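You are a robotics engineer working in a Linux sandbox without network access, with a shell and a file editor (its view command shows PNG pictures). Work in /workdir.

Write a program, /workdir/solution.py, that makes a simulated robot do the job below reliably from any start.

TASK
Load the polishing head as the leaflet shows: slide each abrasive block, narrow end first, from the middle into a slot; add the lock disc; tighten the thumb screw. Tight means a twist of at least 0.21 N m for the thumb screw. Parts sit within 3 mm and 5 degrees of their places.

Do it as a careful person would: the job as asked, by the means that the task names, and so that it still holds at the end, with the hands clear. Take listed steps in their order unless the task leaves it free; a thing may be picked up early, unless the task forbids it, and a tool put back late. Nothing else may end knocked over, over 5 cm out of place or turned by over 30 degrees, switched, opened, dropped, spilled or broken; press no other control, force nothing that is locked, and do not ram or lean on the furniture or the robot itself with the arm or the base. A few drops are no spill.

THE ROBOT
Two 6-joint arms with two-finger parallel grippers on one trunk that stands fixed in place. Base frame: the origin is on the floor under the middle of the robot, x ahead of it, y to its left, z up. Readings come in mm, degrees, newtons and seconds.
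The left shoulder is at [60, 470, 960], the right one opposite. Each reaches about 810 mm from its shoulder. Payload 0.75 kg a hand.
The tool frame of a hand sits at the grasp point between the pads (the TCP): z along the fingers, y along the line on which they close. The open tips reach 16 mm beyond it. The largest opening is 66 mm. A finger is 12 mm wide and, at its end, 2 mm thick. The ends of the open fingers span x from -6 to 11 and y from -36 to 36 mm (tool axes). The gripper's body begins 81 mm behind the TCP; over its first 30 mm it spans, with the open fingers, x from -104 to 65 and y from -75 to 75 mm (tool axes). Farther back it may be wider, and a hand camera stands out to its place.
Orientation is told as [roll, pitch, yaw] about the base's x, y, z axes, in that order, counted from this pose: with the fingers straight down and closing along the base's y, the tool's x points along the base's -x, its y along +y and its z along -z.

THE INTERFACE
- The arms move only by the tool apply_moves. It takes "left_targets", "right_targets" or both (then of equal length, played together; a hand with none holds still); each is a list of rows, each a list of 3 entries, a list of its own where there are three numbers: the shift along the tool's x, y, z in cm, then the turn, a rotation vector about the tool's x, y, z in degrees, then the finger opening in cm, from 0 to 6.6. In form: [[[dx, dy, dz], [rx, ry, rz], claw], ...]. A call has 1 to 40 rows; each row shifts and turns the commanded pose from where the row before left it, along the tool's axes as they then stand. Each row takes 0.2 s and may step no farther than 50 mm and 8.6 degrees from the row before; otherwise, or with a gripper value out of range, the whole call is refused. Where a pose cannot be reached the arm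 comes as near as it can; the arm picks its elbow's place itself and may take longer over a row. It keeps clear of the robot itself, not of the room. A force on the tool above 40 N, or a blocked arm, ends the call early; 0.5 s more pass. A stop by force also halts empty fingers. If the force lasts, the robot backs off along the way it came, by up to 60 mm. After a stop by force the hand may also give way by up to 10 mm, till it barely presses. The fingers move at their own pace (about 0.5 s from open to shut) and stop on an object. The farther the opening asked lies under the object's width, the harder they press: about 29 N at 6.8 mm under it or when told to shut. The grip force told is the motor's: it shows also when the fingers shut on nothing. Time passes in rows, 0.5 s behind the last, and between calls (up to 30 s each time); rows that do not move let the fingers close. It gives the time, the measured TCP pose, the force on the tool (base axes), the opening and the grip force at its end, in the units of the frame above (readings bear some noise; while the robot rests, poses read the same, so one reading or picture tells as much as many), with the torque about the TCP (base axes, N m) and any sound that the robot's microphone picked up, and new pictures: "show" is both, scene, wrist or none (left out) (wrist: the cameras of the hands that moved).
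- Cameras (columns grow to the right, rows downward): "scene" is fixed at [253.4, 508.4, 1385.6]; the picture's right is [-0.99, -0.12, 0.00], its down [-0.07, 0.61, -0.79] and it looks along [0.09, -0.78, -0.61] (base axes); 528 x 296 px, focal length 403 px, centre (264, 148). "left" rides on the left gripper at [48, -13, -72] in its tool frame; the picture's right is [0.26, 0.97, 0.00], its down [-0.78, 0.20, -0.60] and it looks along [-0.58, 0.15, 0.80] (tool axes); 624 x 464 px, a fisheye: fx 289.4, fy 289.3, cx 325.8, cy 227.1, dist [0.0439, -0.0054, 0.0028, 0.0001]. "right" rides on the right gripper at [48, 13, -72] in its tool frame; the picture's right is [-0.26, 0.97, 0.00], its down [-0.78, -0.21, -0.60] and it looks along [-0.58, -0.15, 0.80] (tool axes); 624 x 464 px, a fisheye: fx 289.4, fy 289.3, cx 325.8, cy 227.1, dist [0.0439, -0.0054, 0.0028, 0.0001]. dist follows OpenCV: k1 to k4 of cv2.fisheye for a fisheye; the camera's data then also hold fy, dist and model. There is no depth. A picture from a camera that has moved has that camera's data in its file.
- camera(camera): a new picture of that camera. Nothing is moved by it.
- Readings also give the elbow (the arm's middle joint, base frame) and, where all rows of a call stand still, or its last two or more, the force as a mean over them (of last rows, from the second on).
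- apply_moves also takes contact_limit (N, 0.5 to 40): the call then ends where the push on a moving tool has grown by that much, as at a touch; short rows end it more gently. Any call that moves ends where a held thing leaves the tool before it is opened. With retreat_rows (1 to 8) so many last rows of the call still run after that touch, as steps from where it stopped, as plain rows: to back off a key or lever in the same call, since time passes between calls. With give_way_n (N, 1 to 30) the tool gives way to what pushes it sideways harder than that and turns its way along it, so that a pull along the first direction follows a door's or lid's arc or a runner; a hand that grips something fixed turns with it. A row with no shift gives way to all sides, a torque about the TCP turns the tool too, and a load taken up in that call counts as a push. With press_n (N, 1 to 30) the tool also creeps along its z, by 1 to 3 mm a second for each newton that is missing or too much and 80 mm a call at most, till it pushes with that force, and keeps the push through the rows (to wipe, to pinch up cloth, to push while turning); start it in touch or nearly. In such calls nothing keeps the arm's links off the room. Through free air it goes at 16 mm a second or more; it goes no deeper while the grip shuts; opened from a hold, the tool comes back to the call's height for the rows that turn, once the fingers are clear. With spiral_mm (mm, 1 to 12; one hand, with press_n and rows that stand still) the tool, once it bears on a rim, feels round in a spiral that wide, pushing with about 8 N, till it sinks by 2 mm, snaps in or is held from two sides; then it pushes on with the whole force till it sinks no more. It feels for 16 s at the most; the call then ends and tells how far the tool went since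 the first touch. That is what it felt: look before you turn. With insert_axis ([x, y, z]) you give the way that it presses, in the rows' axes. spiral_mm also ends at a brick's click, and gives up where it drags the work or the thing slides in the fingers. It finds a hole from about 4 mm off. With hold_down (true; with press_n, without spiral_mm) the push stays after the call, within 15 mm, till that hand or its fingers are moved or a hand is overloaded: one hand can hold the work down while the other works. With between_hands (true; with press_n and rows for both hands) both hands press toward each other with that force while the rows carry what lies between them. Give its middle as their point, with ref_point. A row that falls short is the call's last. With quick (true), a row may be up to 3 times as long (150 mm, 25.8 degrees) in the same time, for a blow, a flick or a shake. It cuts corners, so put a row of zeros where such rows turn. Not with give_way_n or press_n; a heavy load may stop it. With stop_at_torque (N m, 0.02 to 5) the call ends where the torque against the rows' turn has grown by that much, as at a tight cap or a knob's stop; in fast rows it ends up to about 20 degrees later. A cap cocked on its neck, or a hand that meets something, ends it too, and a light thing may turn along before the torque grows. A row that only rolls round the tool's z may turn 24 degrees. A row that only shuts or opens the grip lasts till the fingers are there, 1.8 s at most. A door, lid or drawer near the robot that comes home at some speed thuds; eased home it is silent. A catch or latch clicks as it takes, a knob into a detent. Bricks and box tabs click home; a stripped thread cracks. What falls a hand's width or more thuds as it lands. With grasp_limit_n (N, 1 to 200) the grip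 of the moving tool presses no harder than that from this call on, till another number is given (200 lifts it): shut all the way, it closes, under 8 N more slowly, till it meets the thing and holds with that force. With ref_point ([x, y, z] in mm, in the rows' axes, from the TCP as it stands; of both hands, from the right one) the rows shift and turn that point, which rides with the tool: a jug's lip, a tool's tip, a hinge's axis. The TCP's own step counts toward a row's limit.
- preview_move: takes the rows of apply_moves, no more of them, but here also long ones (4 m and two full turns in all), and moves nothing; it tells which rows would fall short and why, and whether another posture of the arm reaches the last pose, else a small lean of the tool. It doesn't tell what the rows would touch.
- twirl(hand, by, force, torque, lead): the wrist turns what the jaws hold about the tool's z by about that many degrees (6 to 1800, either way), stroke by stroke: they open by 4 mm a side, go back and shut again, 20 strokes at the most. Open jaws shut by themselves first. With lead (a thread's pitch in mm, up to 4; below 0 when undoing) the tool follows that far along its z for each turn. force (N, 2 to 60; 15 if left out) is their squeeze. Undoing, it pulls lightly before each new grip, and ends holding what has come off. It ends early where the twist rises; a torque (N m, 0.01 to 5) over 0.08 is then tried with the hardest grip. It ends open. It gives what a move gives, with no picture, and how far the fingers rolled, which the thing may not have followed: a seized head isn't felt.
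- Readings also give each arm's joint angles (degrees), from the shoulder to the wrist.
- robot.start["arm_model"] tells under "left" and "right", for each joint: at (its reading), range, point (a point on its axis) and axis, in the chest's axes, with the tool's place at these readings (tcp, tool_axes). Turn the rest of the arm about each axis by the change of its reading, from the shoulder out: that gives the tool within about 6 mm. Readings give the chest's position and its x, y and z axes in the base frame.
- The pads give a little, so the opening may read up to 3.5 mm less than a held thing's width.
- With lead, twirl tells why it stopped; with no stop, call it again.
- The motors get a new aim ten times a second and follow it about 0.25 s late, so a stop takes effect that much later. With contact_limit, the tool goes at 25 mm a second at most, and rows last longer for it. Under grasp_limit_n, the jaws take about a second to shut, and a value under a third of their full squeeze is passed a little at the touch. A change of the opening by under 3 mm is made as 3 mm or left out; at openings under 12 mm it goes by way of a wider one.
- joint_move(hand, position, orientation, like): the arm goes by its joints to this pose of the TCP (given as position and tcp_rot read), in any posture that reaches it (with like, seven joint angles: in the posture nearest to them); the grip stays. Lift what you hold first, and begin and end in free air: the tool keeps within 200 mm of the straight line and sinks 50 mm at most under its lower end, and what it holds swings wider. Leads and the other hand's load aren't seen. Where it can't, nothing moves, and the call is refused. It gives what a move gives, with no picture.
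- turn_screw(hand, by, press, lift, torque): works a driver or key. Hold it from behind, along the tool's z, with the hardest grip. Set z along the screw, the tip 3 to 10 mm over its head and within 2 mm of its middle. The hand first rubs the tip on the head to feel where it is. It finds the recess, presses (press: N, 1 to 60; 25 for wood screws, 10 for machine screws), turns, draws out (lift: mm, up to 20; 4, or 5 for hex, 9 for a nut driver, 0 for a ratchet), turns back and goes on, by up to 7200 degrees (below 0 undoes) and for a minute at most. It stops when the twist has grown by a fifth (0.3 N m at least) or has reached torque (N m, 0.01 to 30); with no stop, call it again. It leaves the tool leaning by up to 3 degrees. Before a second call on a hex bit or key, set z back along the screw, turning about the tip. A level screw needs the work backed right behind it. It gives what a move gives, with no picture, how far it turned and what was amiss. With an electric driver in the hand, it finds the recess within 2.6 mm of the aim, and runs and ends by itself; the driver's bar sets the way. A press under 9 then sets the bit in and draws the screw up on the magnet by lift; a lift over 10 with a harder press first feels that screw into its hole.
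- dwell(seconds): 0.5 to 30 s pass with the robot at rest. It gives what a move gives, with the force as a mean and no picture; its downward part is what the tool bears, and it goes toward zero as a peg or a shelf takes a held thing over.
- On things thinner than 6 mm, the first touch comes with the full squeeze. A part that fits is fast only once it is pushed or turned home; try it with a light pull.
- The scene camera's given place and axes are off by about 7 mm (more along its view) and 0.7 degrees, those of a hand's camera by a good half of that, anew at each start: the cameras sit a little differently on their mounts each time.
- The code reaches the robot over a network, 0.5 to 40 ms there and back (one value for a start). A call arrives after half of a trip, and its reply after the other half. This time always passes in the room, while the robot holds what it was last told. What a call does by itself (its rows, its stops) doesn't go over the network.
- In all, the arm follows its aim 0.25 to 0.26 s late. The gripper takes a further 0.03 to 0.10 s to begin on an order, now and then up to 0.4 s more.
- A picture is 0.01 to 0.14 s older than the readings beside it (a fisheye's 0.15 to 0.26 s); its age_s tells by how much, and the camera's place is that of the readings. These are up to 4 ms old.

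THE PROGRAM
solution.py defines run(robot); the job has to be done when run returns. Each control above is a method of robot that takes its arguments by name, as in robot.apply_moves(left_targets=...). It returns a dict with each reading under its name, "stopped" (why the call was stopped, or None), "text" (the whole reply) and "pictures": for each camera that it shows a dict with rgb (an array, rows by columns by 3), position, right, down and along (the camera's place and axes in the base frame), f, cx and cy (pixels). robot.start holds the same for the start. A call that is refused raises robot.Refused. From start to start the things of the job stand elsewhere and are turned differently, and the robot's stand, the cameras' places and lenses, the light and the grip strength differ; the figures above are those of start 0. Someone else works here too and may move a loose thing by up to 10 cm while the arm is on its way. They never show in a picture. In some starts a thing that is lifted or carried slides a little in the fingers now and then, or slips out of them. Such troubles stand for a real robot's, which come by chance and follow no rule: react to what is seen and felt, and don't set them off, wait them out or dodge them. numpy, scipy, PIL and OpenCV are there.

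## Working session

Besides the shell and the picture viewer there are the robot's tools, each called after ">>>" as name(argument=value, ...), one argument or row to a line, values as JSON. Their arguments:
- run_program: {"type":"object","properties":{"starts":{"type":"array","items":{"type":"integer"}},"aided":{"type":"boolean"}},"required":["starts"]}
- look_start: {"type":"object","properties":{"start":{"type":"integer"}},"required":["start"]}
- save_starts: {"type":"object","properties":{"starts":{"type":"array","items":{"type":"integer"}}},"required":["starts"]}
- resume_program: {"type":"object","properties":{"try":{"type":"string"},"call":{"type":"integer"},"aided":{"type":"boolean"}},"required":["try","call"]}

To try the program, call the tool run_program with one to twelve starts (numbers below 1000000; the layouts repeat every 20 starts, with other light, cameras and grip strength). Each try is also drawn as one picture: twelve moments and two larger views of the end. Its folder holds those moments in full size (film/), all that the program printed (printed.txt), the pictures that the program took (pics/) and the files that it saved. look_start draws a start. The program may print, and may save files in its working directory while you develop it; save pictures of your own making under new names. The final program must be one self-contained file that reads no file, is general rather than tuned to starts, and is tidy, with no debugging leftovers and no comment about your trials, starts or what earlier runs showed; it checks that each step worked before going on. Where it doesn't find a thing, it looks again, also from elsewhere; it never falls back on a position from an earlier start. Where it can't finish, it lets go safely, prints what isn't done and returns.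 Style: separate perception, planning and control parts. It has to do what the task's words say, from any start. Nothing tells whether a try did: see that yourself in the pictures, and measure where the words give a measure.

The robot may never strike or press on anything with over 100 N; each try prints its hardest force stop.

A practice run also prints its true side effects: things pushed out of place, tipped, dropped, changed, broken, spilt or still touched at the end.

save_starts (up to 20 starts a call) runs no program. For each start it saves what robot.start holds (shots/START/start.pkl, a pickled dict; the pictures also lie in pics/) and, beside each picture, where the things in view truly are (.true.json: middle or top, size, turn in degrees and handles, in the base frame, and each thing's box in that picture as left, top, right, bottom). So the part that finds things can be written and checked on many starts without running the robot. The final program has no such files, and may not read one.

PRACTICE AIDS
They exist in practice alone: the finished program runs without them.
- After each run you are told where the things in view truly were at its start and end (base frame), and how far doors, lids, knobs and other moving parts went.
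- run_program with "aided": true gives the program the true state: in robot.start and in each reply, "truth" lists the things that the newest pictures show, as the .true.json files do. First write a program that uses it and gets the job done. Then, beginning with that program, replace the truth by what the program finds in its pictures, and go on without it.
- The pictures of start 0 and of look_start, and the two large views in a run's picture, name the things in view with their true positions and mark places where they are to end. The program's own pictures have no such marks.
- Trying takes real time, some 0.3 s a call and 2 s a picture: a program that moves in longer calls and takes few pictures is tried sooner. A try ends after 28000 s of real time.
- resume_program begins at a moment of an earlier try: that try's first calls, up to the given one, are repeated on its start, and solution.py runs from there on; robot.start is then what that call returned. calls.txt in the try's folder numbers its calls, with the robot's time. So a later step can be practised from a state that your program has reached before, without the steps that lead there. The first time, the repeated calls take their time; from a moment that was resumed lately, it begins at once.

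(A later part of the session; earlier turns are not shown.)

View /workdir/pics/m.png

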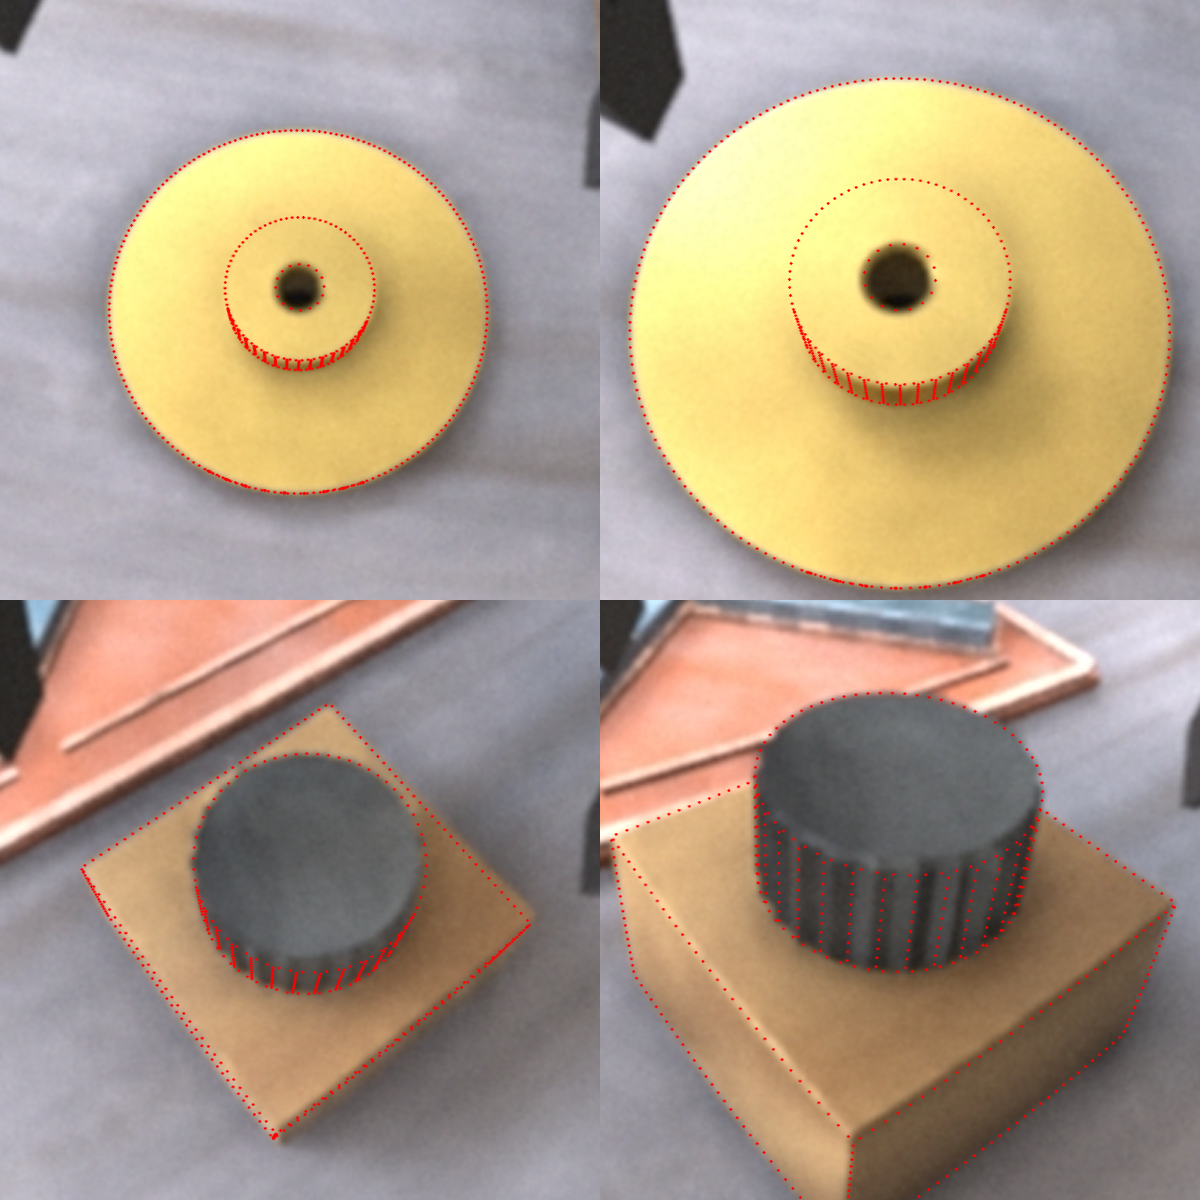

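```bash
cd /workdir; ls; ls dev runs; cat dev/base.py; cat dev/cam.py
```

```text
dev
pics
runs
shots
solution.py
start0
dev:
base.py
c1.py
c10.py
c2.py
c3.py
c4.py
c5.py
c6.py
c7.py
c8.py
c9.py
calib.py
cam.py
exp1.py
exp2.py
exp3.py
head_fit.pkl
mont.py

runs:
002_start1
003_start8
004_start11
005_start9
006_start9
import numpy as np, pickle
from scipy.spatial.transform import Rotation as Rot
R0=np.diag([-1.,1,-1])
def rpy2R(r): return Rot.from_euler('xyz',r,degrees=True).as_matrix()@R0
def R2rpy(R): return Rot.from_matrix(R@R0).as_euler('xyz',degrees=True)
def Rx(a): return Rot.from_euler('x',a,degrees=True).as_matrix()
def Ry(a): return Rot.from_euler('y',a,degrees=True).as_matrix()
def Rz(a): return Rot.from_euler('z',a,degrees=True).as_matrix()
def ori(yaw,lean=0): return Rz(yaw)@Ry(lean)@R0
SH={'left':np.array([60,470,960.]),'right':np.array([60,-470,960.])}
def fk(hand,q):
    s=1 if hand=='right' else -1
    q1,q2,_,q4,q5,q6,q7=q
    R=Rz(s*q1)@Ry(q2); p=SH[hand]+R@[60,0,300]
    R=R@Ry(q4); p=p+R@[0,0,300]
    R=R@Rz(s*q5)@Ry(q6)@Rz(s*q7)
    return p+R@[0,0,199.7],R
def ik(hand,p,R):
    s=1 if hand=='right' else -1
    w=p-R[:,2]*199.7-SH[hand]
    q1=np.degrees(np.arctan2(w[1],w[0])); r=np.hypot(w[0],w[1]); d=np.linalg.norm(w)
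    a,b=305.94,300.
    if d>a+b: return None
    e=np.degrees(np.arccos((d*d-a*a-b*b)/(2*a*b)))
    up=np.degrees(np.arctan2(r,w[2]))-np.degrees(np.arccos((a*a+d*d-b*b)/(2*a*d)))
    q2=up-11.31;q4=e+11.31
    M=(Rz(q1)@Ry(q2+q4)).T@R
    q5,q6,q7=Rot.from_matrix(M).as_euler('ZYZ',degrees=True)
    return np.array([s*q1,q2,0,q4,s*q5,q6,s*q7])
def ok(hand,p,R):
    q=ik(hand,np.array(p,float),R)
    return q is not None and q[1]<68 and q[3]>22 and abs(q[4])<170 and 8<q[5]<123 and abs(q[6])<172
class Arm:
    def __init__(s,robot,hand,log):
        s.r=robot;s.h=hand;s.last=robot.start;s.log=log
        s.p=np.array(robot.start[hand+'_position']);s.R=rpy2R(robot.start[hand+'_tcp_rot']);s.g=6.6
    def go(s,p,R,g=None,step=40,hold=3,**kw):
        p=np.array(p,float)
        if not ok(s.h,p,R):
            print('UNREACHABLE',p,R2rpy(R),ik(s.h,p,R));return None
        if g is not None: s.g=g
        rv=Rot.from_matrix(s.R.T@R).as_rotvec()
        q0=ik(s.h,s.p,s.R);q1=ik(s.h,p,R)
        n=int(max(1,np.ceil(np.linalg.norm(p-s.p)/step),np.ceil(np.degrees(np.linalg.norm(rv))/8)))
        poses=[(s.p+(p-s.p)*(i+1)/n,s.R@Rot.from_rotvec(rv*(i+1)/n).as_matrix()) for i in range(n)]
        if abs(q0[6]-q1[6])>120 or not all(ok(s.h,*x) for x in poses):
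            n=int(max(n,np.ceil(np.abs(q1-q0).max()/5)))
            poses=[fk(s.h,q0+(q1-q0)*(i+1)/n) for i in range(n)]
            poses[-1]=(p,R)
        rows=[];pc,Rc=s.p,s.R
        for pp,RR in poses:
            rows.append([list(Rc.T@(pp-pc)/10),list(np.degrees(Rot.from_matrix(Rc.T@RR).as_rotvec())),s.g]);pc,Rc=pp,RR
        rows+= [[[0,0,0],[0,0,0],s.g]]*hold
        while len(rows)>40:
            s.r.apply_moves(**{s.h+'_targets':rows[:30]});rows=rows[30:]
        o=s.r.apply_moves(**{s.h+'_targets':rows},**kw)
        s.p=p;s.R=R;s.last=o
        o['cmd']=(s.h,p,R);s.log.append(o)
        print(len(s.log)-1,'go',p.round(1),R2rpy(R).round(1),'-> err',(o[s.h+'_position']-p).round(1),np.degrees(Rot.from_matrix(rpy2R(o[s.h+'_tcp_rot'])@R.T).as_rotvec()).round(1),'F',o[s.h+'_force'],'q',o[s.h+'_joint angles'],'w',o[s.h+'_gripper_width'],o['stopped'],o['time_s'])
        return o
import numpy as np, cv2
from scipy.spatial.transform import Rotation as Rot
class Cam:
    def __init__(s,pic):
        s.rgb=pic['rgb'];s.f=np.array([pic['f'],pic.get('fy',pic['f'])]);s.c=np.array([pic['cx'],pic['cy']]);s.k=pic.get('dist')
        R=np.stack([pic['right'],pic['down'],pic['along']],1);u,_,v=np.linalg.svd(R)
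        s.R=u@v;s.p=np.array(pic['position'],float)
    def proj_c(s,X):
        r=np.hypot(X[...,0],X[...,1])+1e-9;t=np.arctan2(r,X[...,2]);t2=t*t;k=s.k
        d=t*(1+t2*(k[0]+t2*(k[1]+t2*(k[2]+t2*k[3]))))
        return X[...,:2]*(d/r)[...,None]*s.f+s.c
    def proj(s,P): return s.proj_c((P-s.p)@s.R)
    def ray_c(s,uv):
        m=(np.asarray(uv,float)-s.c)/s.f;d=np.hypot(m[...,0],m[...,1])+1e-9;t=d.copy();k=s.k
        for _ in range(8):
            t2=t*t;t=d/(1+t2*(k[0]+t2*(k[1]+t2*(k[2]+t2*k[3]))))
        return np.concatenate([m*(np.sin(t)/d)[...,None],np.cos(t)[...,None]],-1)
    def ray(s,uv): return s.ray_c(uv)@s.R.T
    def hit(s,uv,z):
        d=s.ray(uv);return s.p+d*((z-s.p[2])/d[...,2])[...,None]
    def ortho(s,c,half,res,yaw=0):
        g=np.arange(-half,half,res)+res/2;X,Y=np.meshgrid(g,-g)
        P=np.stack([X,Y,0*X],-1)@Rot.from_euler('z',yaw,degrees=True).as_matrix().T+c
        uv=s.proj(P).astype('float32')
        return cv2.remap(s.rgb,uv[...,0],uv[...,1],cv2.INTER_CUBIC)
```

```bash
cd /workdir; cat dev/calib.py; cat dev/c9.py; cat dev/exp3.py; cat dev/mont.py
```

```text
import numpy as np, cv2, pickle
from scipy.spatial.transform import Rotation as Rot
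from scipy.ndimage import map_coordinates, gaussian_filter
from base import *; from cam import Cam
from PIL import Image
def circle(r,n=48): a=np.arange(n)*2*np.pi/n; return np.stack([r*np.cos(a),r*np.sin(a)],1)
def prism(poly,z0,z1,stuff,M=np.eye(3),t=np.zeros(3)):
    poly=np.array(poly,float)
    e=np.roll(poly,-1,0)-poly
    if (poly[:,0]*e[:,1]-poly[:,1]*e[:,0]).sum()<0: poly=poly[::-1];e=np.roll(poly,-1,0)-poly
    n=len(poly);N=np.zeros((n+2,3));N[:n,0]=e[:,1];N[:n,1]=-e[:,0];N[n,2]=-1;N[n+1,2]=1;N/=np.linalg.norm(N,axis=1)[:,None]
    V=np.vstack([np.c_[poly,np.full(n,z0)],np.c_[poly,np.full(n,z1)]])
    E=[(i,(i+1)%n,i,n) for i in range(n)]+[(n+i,n+(i+1)%n,i,n+1) for i in range(n)]+[(i,n+i,i,(i-1)%n) for i in range(n)]
    V=V@M.T+t;N=N@M.T
    return dict(V=V,N=N,d=(V@N.T).max(0),E=np.array(E),stuff=stuff)
class Model:
    def __init__(s,solids,step=2.0,like=None):
        s.solids=solids
        A=np.vstack([x['V'][x['E'][:,0]] for x in solids]);B=np.vstack([x['V'][x['E'][:,1]] for x in solids])
        n1=np.vstack([x['N'][x['E'][:,2]] for x in solids]);n2=np.vstack([x['N'][x['E'][:,3]] for x in solids])
        st=np.concatenate([[x['stuff']]*len(x['E']) for x in solids])
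        L=np.linalg.norm(B-A,axis=1)
        if like is None:
            cnt=np.round(L/step).astype(int);s.i=np.repeat(np.arange(len(L)),cnt);s.u=np.concatenate([(np.arange(c)+.5)/max(c,1) for c in cnt])
        else: s.i,s.u=like.i,like.u
        s.P=A[s.i]+(B-A)[s.i]*s.u[:,None];s.T=((B-A)/L[:,None])[s.i];s.n1=n1[s.i];s.n2=n2[s.i];s.stuff=st[s.i]
    def cast(s,o,D):
        depth=np.full(len(D),np.inf);lab=np.zeros(len(D),int)
        for x in s.solids:
            den=D@x['N'].T;num=x['d']-x['N']@o
            t=num/np.where(np.abs(den)<1e-12,1e-12,den)
            tin=np.where(den<0,t,-np.inf).max(1);tout=np.where(den>=0,t,np.inf).min(1)
            h=(tin<tout)&(tin>0)&(tin<depth);depth[h]=tin[h];lab[h]=x['stuff']
        return depth,lab
    def visible(s,cam,R,t,gap=2.5):
        o=R.T@(cam.p-t);v=o-s.P
        f1=(v*s.n1).sum(1)>0;f2=(v*s.n2).sum(1)>0
        i=np.nonzero(f1|f2)[0]
        d=np.linalg.norm(v[i],axis=1);dep,_=s.cast(o,-v[i]/d[:,None]);i=i[dep>d-0.3]
        uv=cam.proj(s.P[i]@R.T+t);tg=cam.proj((s.P[i]+.1*s.T[i])@R.T+t)-uv;tg/=np.linalg.norm(tg,axis=1)[:,None]
        n=np.c_[tg[:,1],-tg[:,0]]
        la=s.cast(o,cam.ray(uv+gap*n)@R)[1];lb=s.cast(o,cam.ray(uv-gap*n)@R)[1]
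        la2=s.cast(o,cam.ray(uv+.15*n)@R)[1];lb2=s.cast(o,cam.ray(uv-.15*n)@R)[1]
        ok=(la==la2)&(lb==lb2)&(uv[:,0]>5)&(uv[:,0]<618)&(uv[:,1]>5)&(uv[:,1]<458)&(np.linalg.norm(uv-cam.c,axis=1)<300)
        sw=la>lb;n[sw]*=-1;lo=np.minimum(la,lb);hi=np.maximum(la,lb)
        return i[ok],uv[ok],n[ok],hi[ok],lo[ok],(f1&f2)[i[ok]]   # n points from hi to lo
def search(chan,uv,n,rng,sig=None):
    s=np.arange(-rng-1,rng+1.01,.5);p=uv[:,None]+s[None,:,None]*n[:,None];tg=np.c_[-n[:,1],n[:,0]]
    prof=sum(map_coordinates(chan,[p[...,1]+k*tg[:,1:2],p[...,0]+k*tg[:,0:1]],order=1,mode='nearest') for k in(-1,0,1))/3
    g=prof[:,2:]-prof[:,:-2];s=s[1:-1]
    w=g*np.exp(-.5*(s/(sig or rng))**2)
    k=np.clip(w.argmax(1),1,len(s)-2);r=np.arange(len(k));a,b,c=g[r,k-1],g[r,k],g[r,k+1]
    off=np.clip(.5*(a-c)/np.minimum(a-2*b+c,-1e-9),-1,1)
    return s[k]+.5*off,np.where((b>=a)&(b>=c),b,0)
PLATE,RAIL,HOLE,DARK,GREEN=1,2,3,4,5
HP=dict(r0=49,r1=92,rc=56,wo0=25,wo1=22,wi0=19.5,wi1=16.5,li=12.5,lc=17.5,zl=7,zt=10,rs=97,ws=15,zs=10,rh=4.4,rw=97,rw0=49)
def head(p):
    S=[prism(circle(100,96),-10,0,PLATE),prism(circle(p['rh'],14),-1,0.02,HOLE)]
    for k in range(6):
        M=Rz(30+60*k)
        wo=lambda r:p['wo0']+(p['wo1']-p['wo0'])*(r-p['r0'])/(p['r1']-p['r0'])
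        wi=lambda r:p['wi0']+(p['wi1']-p['wi0'])*(r-p['r0'])/(p['r1']-p['r0'])
        for sg in(1,-1):
            f=lambda q:np.array(q)*[1,sg]
            S.append(prism(f([(p['rw0'],wi(p['rw0'])),(p['rw'],wi(p['rw'])),(p['rw'],wo(p['rw'])),(p['rw0'],wo(p['rw0']))]),0,p['zl'],RAIL,M))
            S.append(prism(f([(p['r0'],p['lc']),(p['rc'],p['li']),(p['r1'],p['li']),(p['r1'],p['wo1']),(p['r0'],p['wo0'])]),p['zl'],p['zt'],RAIL,M))
        S.append(prism([(p['r1'],-p['ws']),(p['rs'],-p['ws']),(p['rs'],p['ws']),(p['r1'],p['ws'])],0,p['zs'],RAIL,M))
    return S
def lum(rgb): return gaussian_filter(rgb.astype(float).mean(2),.7)
def draw(cam,uv,scale=2,col=(255,0,0),im=None):
    if im is None: im=cv2.resize(cam.rgb,None,fx=scale,fy=scale,interpolation=cv2.INTER_CUBIC)
    for u in uv: cv2.circle(im,tuple(np.round((u+.5)*scale*16-8).astype(int)),12,col,-1,cv2.LINE_AA,4)
    return im
def fitpose(cam,P,R,t,tgt,n,w,scale):
    for it in range(5):
        X=P@R.T+t;uv=cam.proj(X);r=((uv-tgt)*n).sum(1)
        G=np.stack([((cam.proj(X+e*.01)-uv)*n).sum(1)/.01 for e in np.eye(3)],1)
        J=np.c_[G,np.cross(X-t,G)];W=w/(1+(r/scale)**2)**2
        d=-np.linalg.solve(J.T@(J*W[:,None])+1e-6*np.eye(6),J.T@(W*r))
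        t=t+d[:3];R=Rot.from_rotvec(d[3:]).as_matrix()@R
    return R,t,r
exec(open('c7.py').read().split("x=x0\n")[0])
x=x0;V=np.array([np.r_[o[4],0,0,0] for o in obs[:41]])
for rng in(8,6,4,3,2,2,2):
    H=np.zeros((6+246,6+246));b=np.zeros(6+246);rs=[]
    for k,(h,c,w,M,m,nm,m0) in enumerate(obs):
        kk=min(k,40);v=np.r_[x,V[kk]]
        f=lambda v:prj(c,M@Rot.from_rotvec(np.radians(v[9:])).as_matrix(),v[6:9],edges(v[:6],w)[0])
        P,T=edges(x,w);uv,n=normals(c,M@Rot.from_rotvec(np.radians(v[9:])).as_matrix(),v[6:9],P,T);s,g=search(lum(c.rgb),uv,n,rng)
        J=np.stack([((f(v+e*1e-4)-uv)*n).sum(1)/1e-4 for e in np.eye(12)],1);W=np.clip(g/8,0,1)**2/(1+(s/(rng/2))**2)**2/.3**2
        I=np.r_[0:6,6+6*kk:12+6*kk];H[np.ix_(I,I)]+=J.T@(J*W[:,None]);b[I]+=J.T@(W*s);rs.append(np.median(np.abs(s)))
    for k in range(41):
        I=np.arange(9+6*k,12+6*k);H[I,I]+=1/.25**2;b[I]-=V[k,3:]/.25**2
    d=np.linalg.solve(H,b);x=x+d[:6];V+=d[6:].reshape(-1,6);print(np.round(x,4).tolist(),np.median(rs),np.max(rs))
D=np.array([np.r_[(v[:3]-o[6])@o[3],v[3:]] for v,o in zip(V,obs)])
for o,v in list(zip(obs,V))[16:24]+[(obs[40],V[40])]: print(o[5],v)
print('mean',D.mean(0),'sd',D.std(0),'max',np.abs(D).max(0),'mean tool',np.mean([v[:3]-o[6] for v,o in zip(V,obs[:40])],0))
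def run(robot):
    log=[]
    L=Arm(robot,'left',log);R=Arm(robot,'right',log)
    L.go([300,380,1000],ori(0))
    H=np.array([475,-160,830.])
    R.go(H,ori(35,0))
    for k in range(6): R.go(H,ori(35,0))
    u=Rz(35)
    for ax in range(3):
        for s in list(range(1,9))+list(range(7,-9,-1))+list(range(-7,1)):
            R.go(H+u[:,ax]*s*(1,1,2)[ax],ori(35,0),hold=2)
    # decaying dither
    for tgt in (H+[20,0,0],H+[0,20,30],H+[-30,0,-20],H+[0,0,0],H+[0,0,20],H):
        R.go(tgt,ori(35,0))
        q0=ik('right',tgt,ori(35,0));pc,Rc=R.p,R.R;rows=[]
        for a in (1.5,1.5,-1.3,-1.3,1.1,1.1,-.9,-.9,.7,.7,-.5,-.5,.3,.3,-.15,0,0,0):
            pp,RR=fk('right',q0+a*np.array([.5,1,0,-1,.5,.5,.6]))
            rows.append([list(Rc.T@(pp-pc)/10),list(np.degrees(Rot.from_matrix(Rc.T@RR).as_rotvec())),6.6]);pc,Rc=pp,RR
        robot.apply_moves(right_targets=rows)
        R.go(tgt,ori(35,0))
    pickle.dump(log,open('log.pkl','wb'))
import sys
from PIL import Image, ImageDraw
def mont(files,out,cols=3,scale=1.0,crop=None,rot=0):
    ims=[]
    for f in files:
        im=Image.open(f).convert('RGB')
        if crop: im=im.crop(crop)
        if rot: im=im.rotate(rot,expand=True)
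        im=im.resize((int(im.width*scale),int(im.height*scale)),Image.LANCZOS)
        ImageDraw.Draw(im).text((3,3),f.split('/')[-1],fill=(255,255,0))
        ims.append(im)
    W=max(i.width for i in ims);H=max(i.height for i in ims)
    cols=min(cols,len(ims))
    m=Image.new('RGB',(W*cols,H*((len(ims)+cols-1)//cols)))
    for i,im in enumerate(ims): m.paste(im,((i%cols)*W,(i//cols)*H))
    m.save(out)
if __name__=='__main__':
    import argparse
    a=argparse.ArgumentParser();a.add_argument('files',nargs='+');a.add_argument('-o',default='/workdir/pics/m.png');a.add_argument('-c',type=int,default=3);a.add_argument('-s',type=float,default=1);a.add_argument('--crop',type=int,nargs=4);a.add_argument('-r',type=int,default=0)
    a=a.parse_args();mont(a.files,a.o,a.c,a.s,a.crop,a.r)
```

View /workdir/start0/pics/000_scene.png

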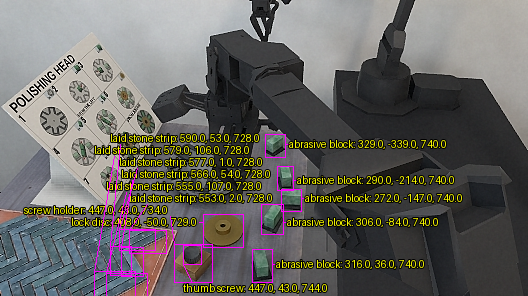

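```bash
cd /workdir; ls runs/004_start11 runs/004_start11/pics | head -60; python3 - <<'E'
import json,glob
for s in range(20):
    T={}
    for f in glob.glob(f'shots/{s}/pics/*.true.json'):
        for t in json.load(open(f))['things']:
            if 'strip' in t['name']: continue
            T[(t['name'],tuple(t.get('middle',t.get('top'))))]=t
    if s==0: print(list(T.values())[:3])
    print(s,[(k[0][:9],tuple(int(x) for x in k[1][:2])) for k in sorted(T)])
E
```

```text
runs/004_start11:
calls.txt
film
film.png
log.pkl
pics
printed.txt
solution.py

runs/004_start11/pics:
000_left.json
000_left.png
000_right.json
000_right.png
000_scene.json
000_scene.png
002_right.json
002_right.png
003_right.json
003_right.png
005_right.json
005_right.png
006_right.json
006_right.png
008_right.json
008_right.png
009_right.json
009_right.png
010_right.json
010_right.png
012_right.json
012_right.png
013_right.json
013_right.png
015_right.json
015_right.png
016_right.json
016_right.png
017_right.json
017_right.png
019_right.json
019_right.png
020_right.json
020_right.png
021_right.json
021_right.png
023_right.json
023_right.png
024_right.json
024_right.png
026_right.json
026_right.png
027_right.json
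027_right.png
029_right.json
029_right.png
030_right.json
030_right.png
031_right.json
031_right.pngTraceback (most recent call last):
  File "<stdin>", line 7, in <module>
TypeError: 'NoneType' object is not iterable
```

```bash
cd /workdir; python3 dev/mont.py $(ls runs/004_start11/pics/*.png | sed -n '4p;9p;14p;20p;23p;26p;30p;32p;34p') -c 3 -r 180 -o pics/m.png
```

```text
(no output)
```

View /workdir/pics/m.png

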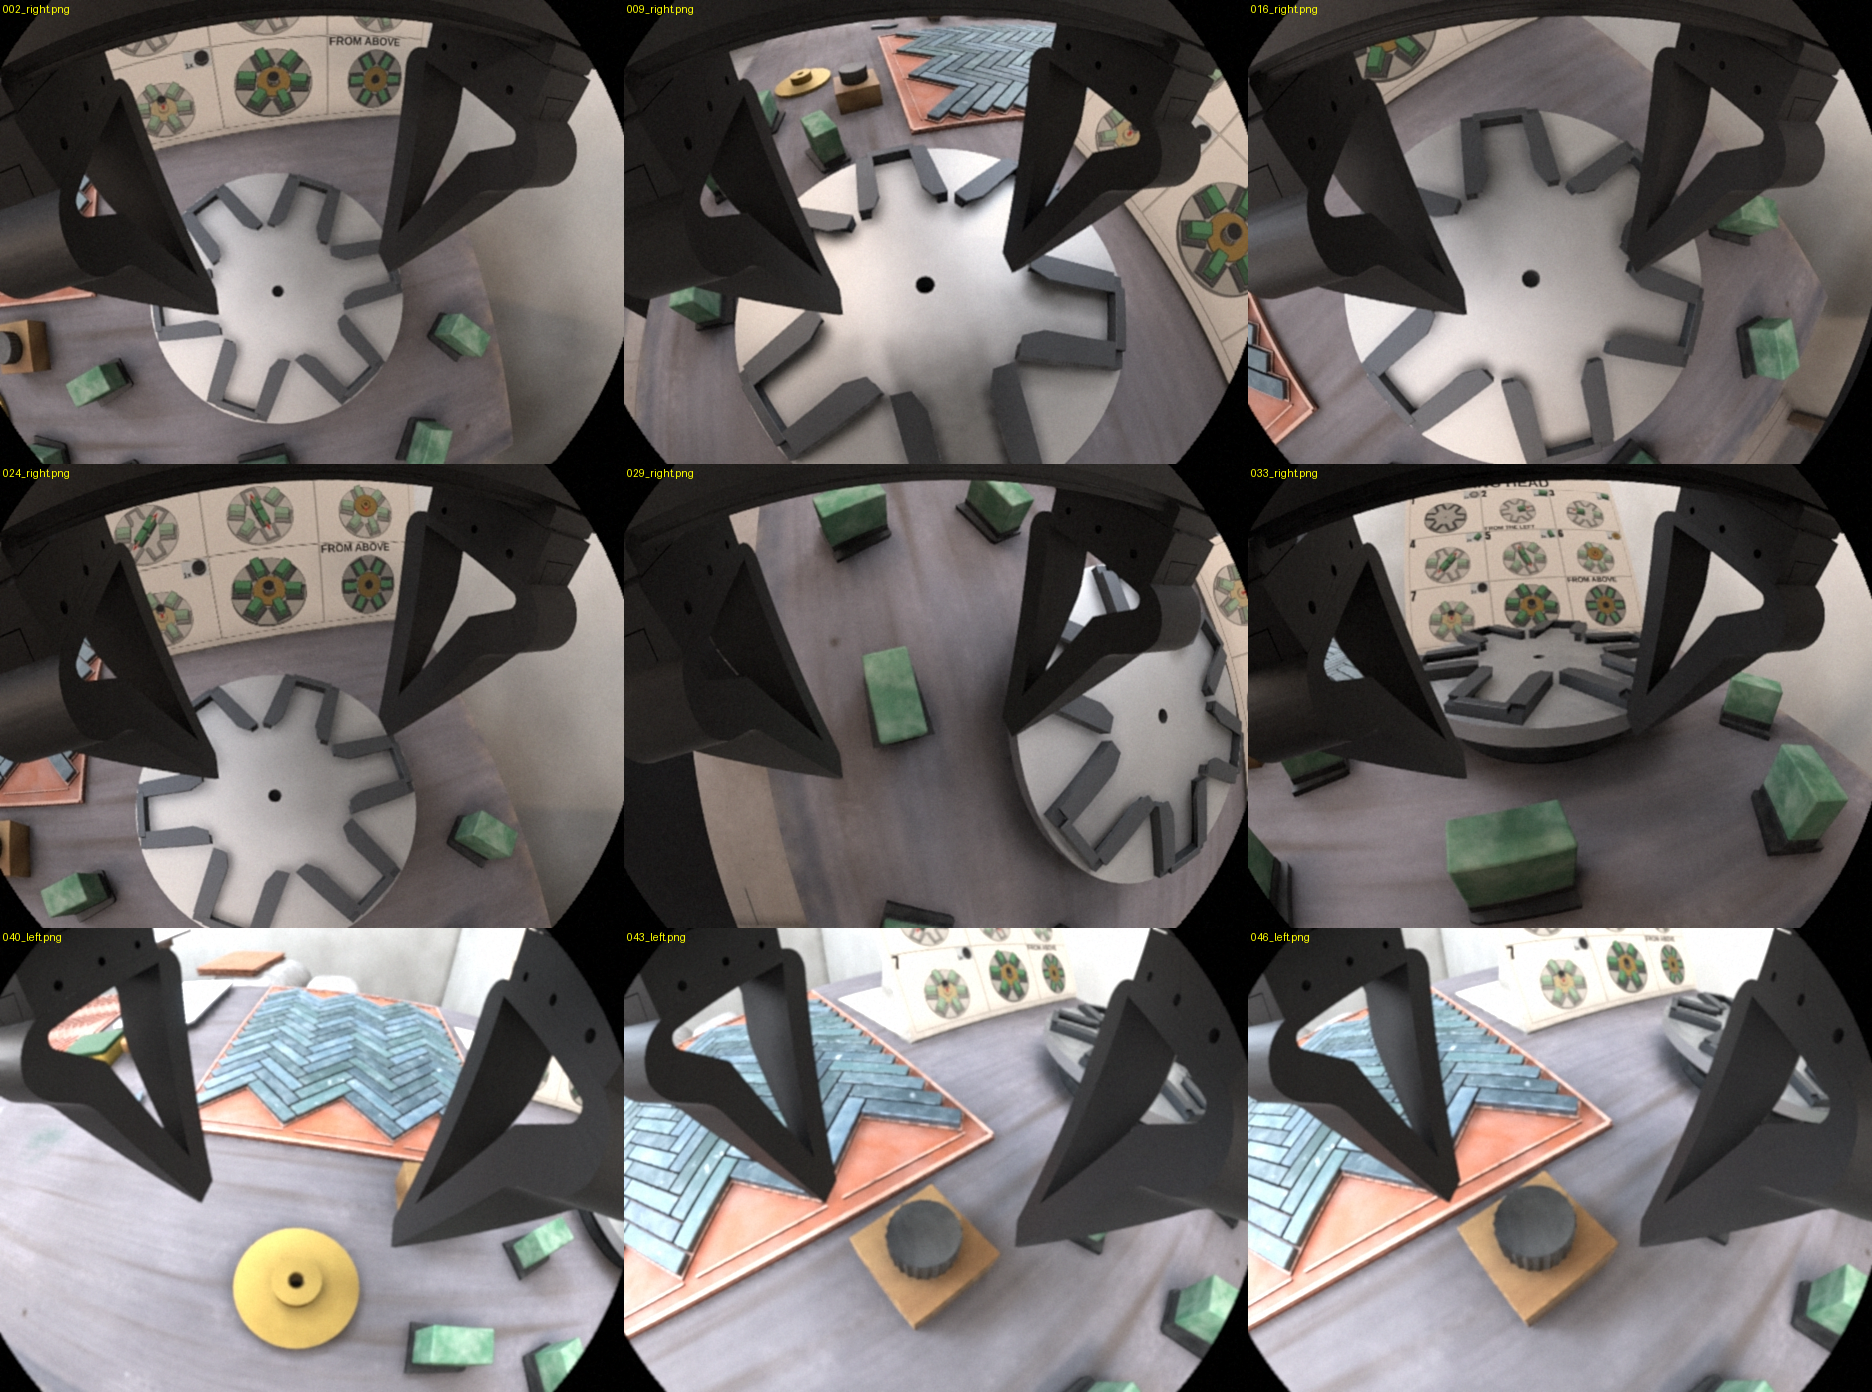

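```bash
cd /workdir; python3 - <<'E'
import json,glob,numpy as np
for s in range(20):
    T={}
    for f in glob.glob(f'shots/{s}/pics/*.true.json'):
        for t in json.load(open(f))['things']:
            if 'strip' in t['name']: continue
            p=[v for k,v in t.items() if k.startswith('mid') or k.startswith('top')][0]
            T[(t['name'],tuple(p))]=t
    if s==0:
        seen=set()
        for t in T.values():
            if t['name'] not in seen: print(t);seen.add(t['name'])
    d=lambda p,y:int(np.hypot(p[0]-60,p[1]-y))
    print(s,' '.join(f"{k[0].split()[-1][:4]}({int(k[1][0])},{int(k[1][1])}|R{d(k[1],-470)} L{d(k[1],470)})" for k in sorted(T) if 'holder' not in k[0]))
E
```

```text
Traceback (most recent call last):
  File "<stdin>", line 7, in <module>
IndexError: list index out of range
```

```bash
cd /workdir; cat dev/c7.py; cat dev/c10.py | head -80; cat runs/004_start11/calls.txt | head -8
```

```text
from calib import *
from scipy.optimize import least_squares
np.set_printoptions(suppress=True,linewidth=160,precision=2)
def mountR(hand):
    s=1 if hand=='right' else -1
    M=np.array([[-0.2545*s, -0.7758, -0.5774], [0.9671, -0.2045*s, -0.1516*s], [0, -0.597, 0.8023]]);u,_,v=np.linalg.svd(M);return u@v
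def edges(x,w):
    hw,ka,kc,yc,mc,ya=x;P=[];T=[];S=[]
    for s in(1,-1):
        h=np.arange(2,60,2.);P.append(np.c_[-hw-ka*h,s*(w/2+ya*h),16-h]);T.append(np.tile([-ka,0,-1],(len(h),1)));S.append(np.full(len(h),s))
        u=np.linspace(-.8,.8,7)*hw;P.append(np.c_[u,s*w/2+0*u,16+0*u]);T.append(np.tile([-1,0,0],(7,1)));S.append(np.full(7,s))
        h=np.arange(2,48,2.);P.append(np.c_[hw+kc*h,s*(w/2+yc+mc*h),16-h]);T.append(np.tile([-kc,-s*mc,1],(len(h),1)));S.append(np.full(len(h),s))
    return np.vstack(P),np.vstack(T)*np.concatenate(S)[:,None]
def prj(c,M,m,P): return c.proj_c((P-m)@M)
def normals(c,M,m,P,T):
    uv=prj(c,M,m,P);t=prj(c,M,m,P+.1*T)-uv;t/=np.linalg.norm(t,axis=1)[:,None];return uv,np.c_[-t[:,1],t[:,0]]
x0=np.array([5.1,.368,.198,2.0,.447,.102]);obs=[]
pics=[]
for s in range(20):
    st=pickle.load(open(f'/workdir/shots/{s}/start.pkl','rb'))
    for h in('left','right'): pics.append((h,Cam(st['pictures'][h]),66.,f'{s}{h}'))
log=pickle.load(open('/workdir/runs/005_start9/log.pkl','rb'))
for j in(2,3,4,5,6): pics.append(('right',Cam(log[j]['pictures']['right']),log[j]['right_gripper_width'],'9x'))
for h,c,w,nm in pics:
    M=mountR(h);m0=np.array([48.4,12.8*(1 if h=='right' else -1),-72.4]);P,T=edges(x0,w)
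    L=gaussian_filter(np.log(c.rgb.mean(2)+10),2);gx=cv2.Sobel(L,cv2.CV_64F,1,0)/8;gy=cv2.Sobel(L,cv2.CV_64F,0,1)/8
    uv,n=normals(c,M,m0,P,T)
    g=np.stack(np.meshgrid(np.arange(-8,8.1,.7),np.arange(-8,8.1,.7),np.arange(-20,20.1,2)),-1).reshape(-1,3)@M.T+m0
    U=np.round(c.proj_c((P[None,::2]-g[:,None])@M)).astype(int);U[...,0]=U[...,0].clip(0,623);U[...,1]=U[...,1].clip(0,463)
    sc=np.clip(gx[U[...,1],U[...,0]]*n[::2,0]+gy[U[...,1],U[...,0]]*n[::2,1],-.05,.1).mean(1)
    m=g[sc.argmax()];obs.append([h,c,w,M,m,nm,m0]);
x=x0
for rep in range(3):
    Ms=[]
    for h,c,w,M,m,nm,m0 in obs:
        P,T=edges(x,w);uv,n=normals(c,M,m,P,T);s,g=search(lum(c.rgb),uv,n,(6,3,2)[rep]);Ms.append((uv+s[:,None]*n,n,np.clip(g/8,0,1)))
    def res(v):
        out=[]
        for k,((h,c,w,M,m,nm,m0),(tg,n,wt)) in enumerate(zip(obs,Ms)):
            kk=min(k,40);P,T=edges(v[:6],w);d=v[6+6*kk:12+6*kk]
            wt=wt*(3 if k>=40 else 1)
            out+=[((prj(c,M@Rot.from_rotvec(np.radians(d[3:])).as_matrix(),d[:3],P)-tg)*n).sum(1)*wt,d[3:]*1.5]
        return np.concatenate(out)
    v=np.r_[x,np.concatenate([np.r_[o[4],0,0,0] for o in obs[:41]])]
    s=least_squares(res,v,loss='cauchy',f_scale=(3,1,.5)[rep],max_nfev=25,x_scale="jac");x=s.x[:6]
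    for k,o in enumerate(obs): o[4]=s.x[6+6*min(k,40):9+6*min(k,40)]
    print(np.round(x,4).tolist(),np.median(np.abs(s.fun[s.fun!=0])))
D=np.array([np.r_[(o[4]-o[6])@o[3],s.x[9+6*k:12+6*k]] for k,o in enumerate(obs[:41])])
for o,d in list(zip(obs,D))[16:24]+[(obs[40],D[40])]: print(o[5],o[4],d)
print('mean',D.mean(0),'sd',D.std(0),'max',np.abs(D).max(0),'mean tool',np.mean([o[4]-o[6] for o in obs[:40]],0))

ims=[]
for j,k in((2,40),(4,40),(5,40),(6,40)):
    h,c,w,M,m,nm,m0=obs[k];c=Cam(log[j]['pictures']['right']);c.rgb=((c.rgb/255.)**.5*255).astype('uint8');P,T=edges(x,log[j]['right_gripper_width'])
    ims.append(draw(c,prj(c,M,m,P),2)[::-1,::-1][:700,300:950])
Image.fromarray(np.vstack([np.hstack(ims[:2]),np.hstack(ims[2:])])).save('/workdir/pics/m.png')
from calib import *
from scipy.optimize import least_squares
np.set_printoptions(suppress=True,linewidth=160,precision=2)
log=pickle.load(open('/workdir/runs/004_start11/log.pkl','rb'))
YEL,WOOD,KNOB=6,7,8
def disc(p): return [prism(circle(42.5,64),0,p['t'],YEL),prism(circle(p['r'],40),p['t'],19,YEL+10),prism(circle(p['h'],16),18,19.02,30)]
def hold(p): return [prism([(-25,-25),(25,-25),(25,25),(-25,25)],0,28,WOOD),prism(circle(p['r'],32)+[p['x'],p['y']],p['z0'],p['z1'],KNOB)]
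def warm(rgb):
    a=gaussian_filter(rgb.astype(float),(.7,.7,0));return a[...,0]-a[...,2]
def meas(cam,m,R,t,rng):
    i,uv,n,hi,lo,cr=m.visible(cam,R,t)
    k=(hi!=lo);i,uv,n,hi,lo=i[k],uv[k],n[k],hi[k],lo[k]
    s,g=search(-warm(cam.rgb),uv,n,rng);s2,g2=search(lum(cam.rgb),uv,n,rng);s3,g3=search(-lum(cam.rgb),uv,n,rng)
    d=(hi==30)|(hi==KNOB);s=np.where(d,s2,s);g=np.where(d,g2,g)
    e=hi==YEL+10;s=np.where(e,np.where(g2>g3,s2,s3),s);g=np.where(e,np.maximum(g2,g3)*2,g)
    return i,uv+s[:,None]*n,n,np.clip(g/8,0,1)**2
ims=[]
for f,P0,js,yaw,z in((disc,dict(t=5,r=16,h=4.5),{28:(444,540),29:(426,507)},0,10),(hold,dict(r=16,z0=28,z1=45,x=.01,y=.01),{30:(450,490),31:(440,545)},-87,25)):
    p=dict(P0);m=Model(f(p),1.5);obs=[]
    for j,(x,y) in js.items():
        c=Cam(log[j]['pictures']['left']);best=None
        for dz in(-15,-5,5,15):
            R=Rz(yaw);t=c.hit(np.array([623-x/1.5,463-y/1.5]),720+z+dz)-[0,0,z]
            for rng in(14,10,8,5,3,3):
                i,tg,n,w=meas(c,m,R,t,rng);R,t,r=fitpose(c,m.P[i],R,t,tg,n,w,rng/1.5)
            sc=(w*np.exp(-r**2/2)).mean()
            if best is None or sc>best[0]: best=(sc,R,t)
        print(j,best[0],best[2],np.degrees(Rot.from_matrix(best[1]).as_rotvec()));obs.append([c,*best[1:]])
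    keys=list(p)
    for rep in range(4):
        M=[meas(c,m,R,t,4) for c,R,t in obs]
        def res(x):
            mm=Model(f(dict(zip(keys,x))),like=m)
            return np.concatenate([fitpose(c,mm.P[i],R,t,tg,n,w,1.5)[2]*np.sqrt(w) for (c,R,t),(i,tg,n,w) in zip(obs,M)]+[(x-[P0[k] for k in keys])*.3])
        s=least_squares(res,[p[k] for k in keys],loss='cauchy',f_scale=1,diff_step=1e-2,max_nfev=8)
        p=dict(zip(keys,s.x));m2=Model(f(p),like=m)
        obs=[[c,*fitpose(c,m2.P[i],R,t,tg,n,w,1.5)[:2]] for (c,R,t),(i,tg,n,w) in zip(obs,M)];m=Model(f(p),1.5)
        print({k:round(float(v),2) for k,v in p.items()},np.median(np.abs(s.fun)))
    for c,R,t in obs:
        i,uv,*_=m.visible(c,R,t,gap=.2);u=c.proj(t+[0,0,z]);im=np.pad(draw(c,uv,3),((400,400),(400,400),(0,0)));x,y=(u*3+400).astype(int);ims.append(im[y-300:y+300,x-300:x+300][::-1,::-1])
Image.fromarray(np.vstack([np.hstack(ims[:2]),np.hstack(ims[2:])])).save('/workdir/pics/m.png')
# stiffness
def jac(q):
    p,R=fk('right',q);J=[]
    for j in(0,1,3,4,5,6):
        q2=q.copy();q2[j]+=1e-3;p2,R2=fk('right',q2);J.append(np.r_[(p2-p)/1000,Rot.from_matrix(R2@R.T).as_rotvec()]/np.radians(1e-3))
    return np.array(J).T
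for run,sl in(('006_start9',slice(1,None)),('005_start9',slice(1,60)),('004_start11',slice(1,28))):
    lg=pickle.load(open(f'/workdir/runs/{run}/log.pkl','rb'))[sl]
    E=np.array([(ik('right',*o['cmd'][1:])-o['right_joint angles'])[[0,1,3,4,5,6]] for o in lg]);T=np.array([jac(np.array(o['right_joint angles'])).T@np.r_[o['right_force'],o['right_wrist_torque']] for o in lg])
    for j in range(6):
        a=np.polyfit(E[:,j],T[:,j],1);print(run,j,'Nm/deg',a,'corr',np.corrcoef(E[:,j],T[:,j])[0,1].round(2),'e',E[:,j].min().round(2),E[:,j].max().round(2),'tau',T[:,j].min().round(2),T[:,j].max().round(2))
1 2.8 s apply_moves
2 4.7 s apply_moves
3 7.5 s apply_moves
4 11.6 s apply_moves
5 14.3 s apply_moves
6 16.5 s apply_moves
7 19.3 s apply_moves
8 22.0 s apply_moves
```

```bash
cd /workdir; python3 - <<'E'
import json,glob,numpy as np
j=json.load(open('shots/0/pics/000_right.true.json'))
for t in j['things'][:4]: print(t)
print([ (k,v) for k,v in j.items() if k!='things'])
E
```

```text
{'name': 'abrasive block', 'centre': [316.0, 36.0, 740.0], 'size': [44.0, 36.0, 40.0], 'yaw': -73.0, 'tilt': 0, 'foot_top_z': [720.0, 760.0], 'box': [588, -20, 640, 41]}
{'name': 'abrasive block', 'centre': [306.0, -84.0, 740.0], 'size': [44.0, 36.0, 40.0], 'yaw': -110.0, 'tilt': 0, 'foot_top_z': [720.0, 760.0], 'box': [534, -28, 604, 34]}
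{'name': 'abrasive block', 'centre': [272.0, -147.0, 740.0], 'size': [44.0, 36.0, 40.0], 'yaw': 5.0, 'tilt': 0, 'foot_top_z': [720.0, 760.0], 'box': [492, -63, 566, 11]}
{'name': 'abrasive block', 'centre': [290.0, -214.0, 740.0], 'size': [44.0, 36.0, 40.0], 'yaw': 103.0, 'tilt': 0, 'foot_top_z': [720.0, 760.0], 'box': [452, -41, 524, 22]}
[('time_s', 0.0)]
```

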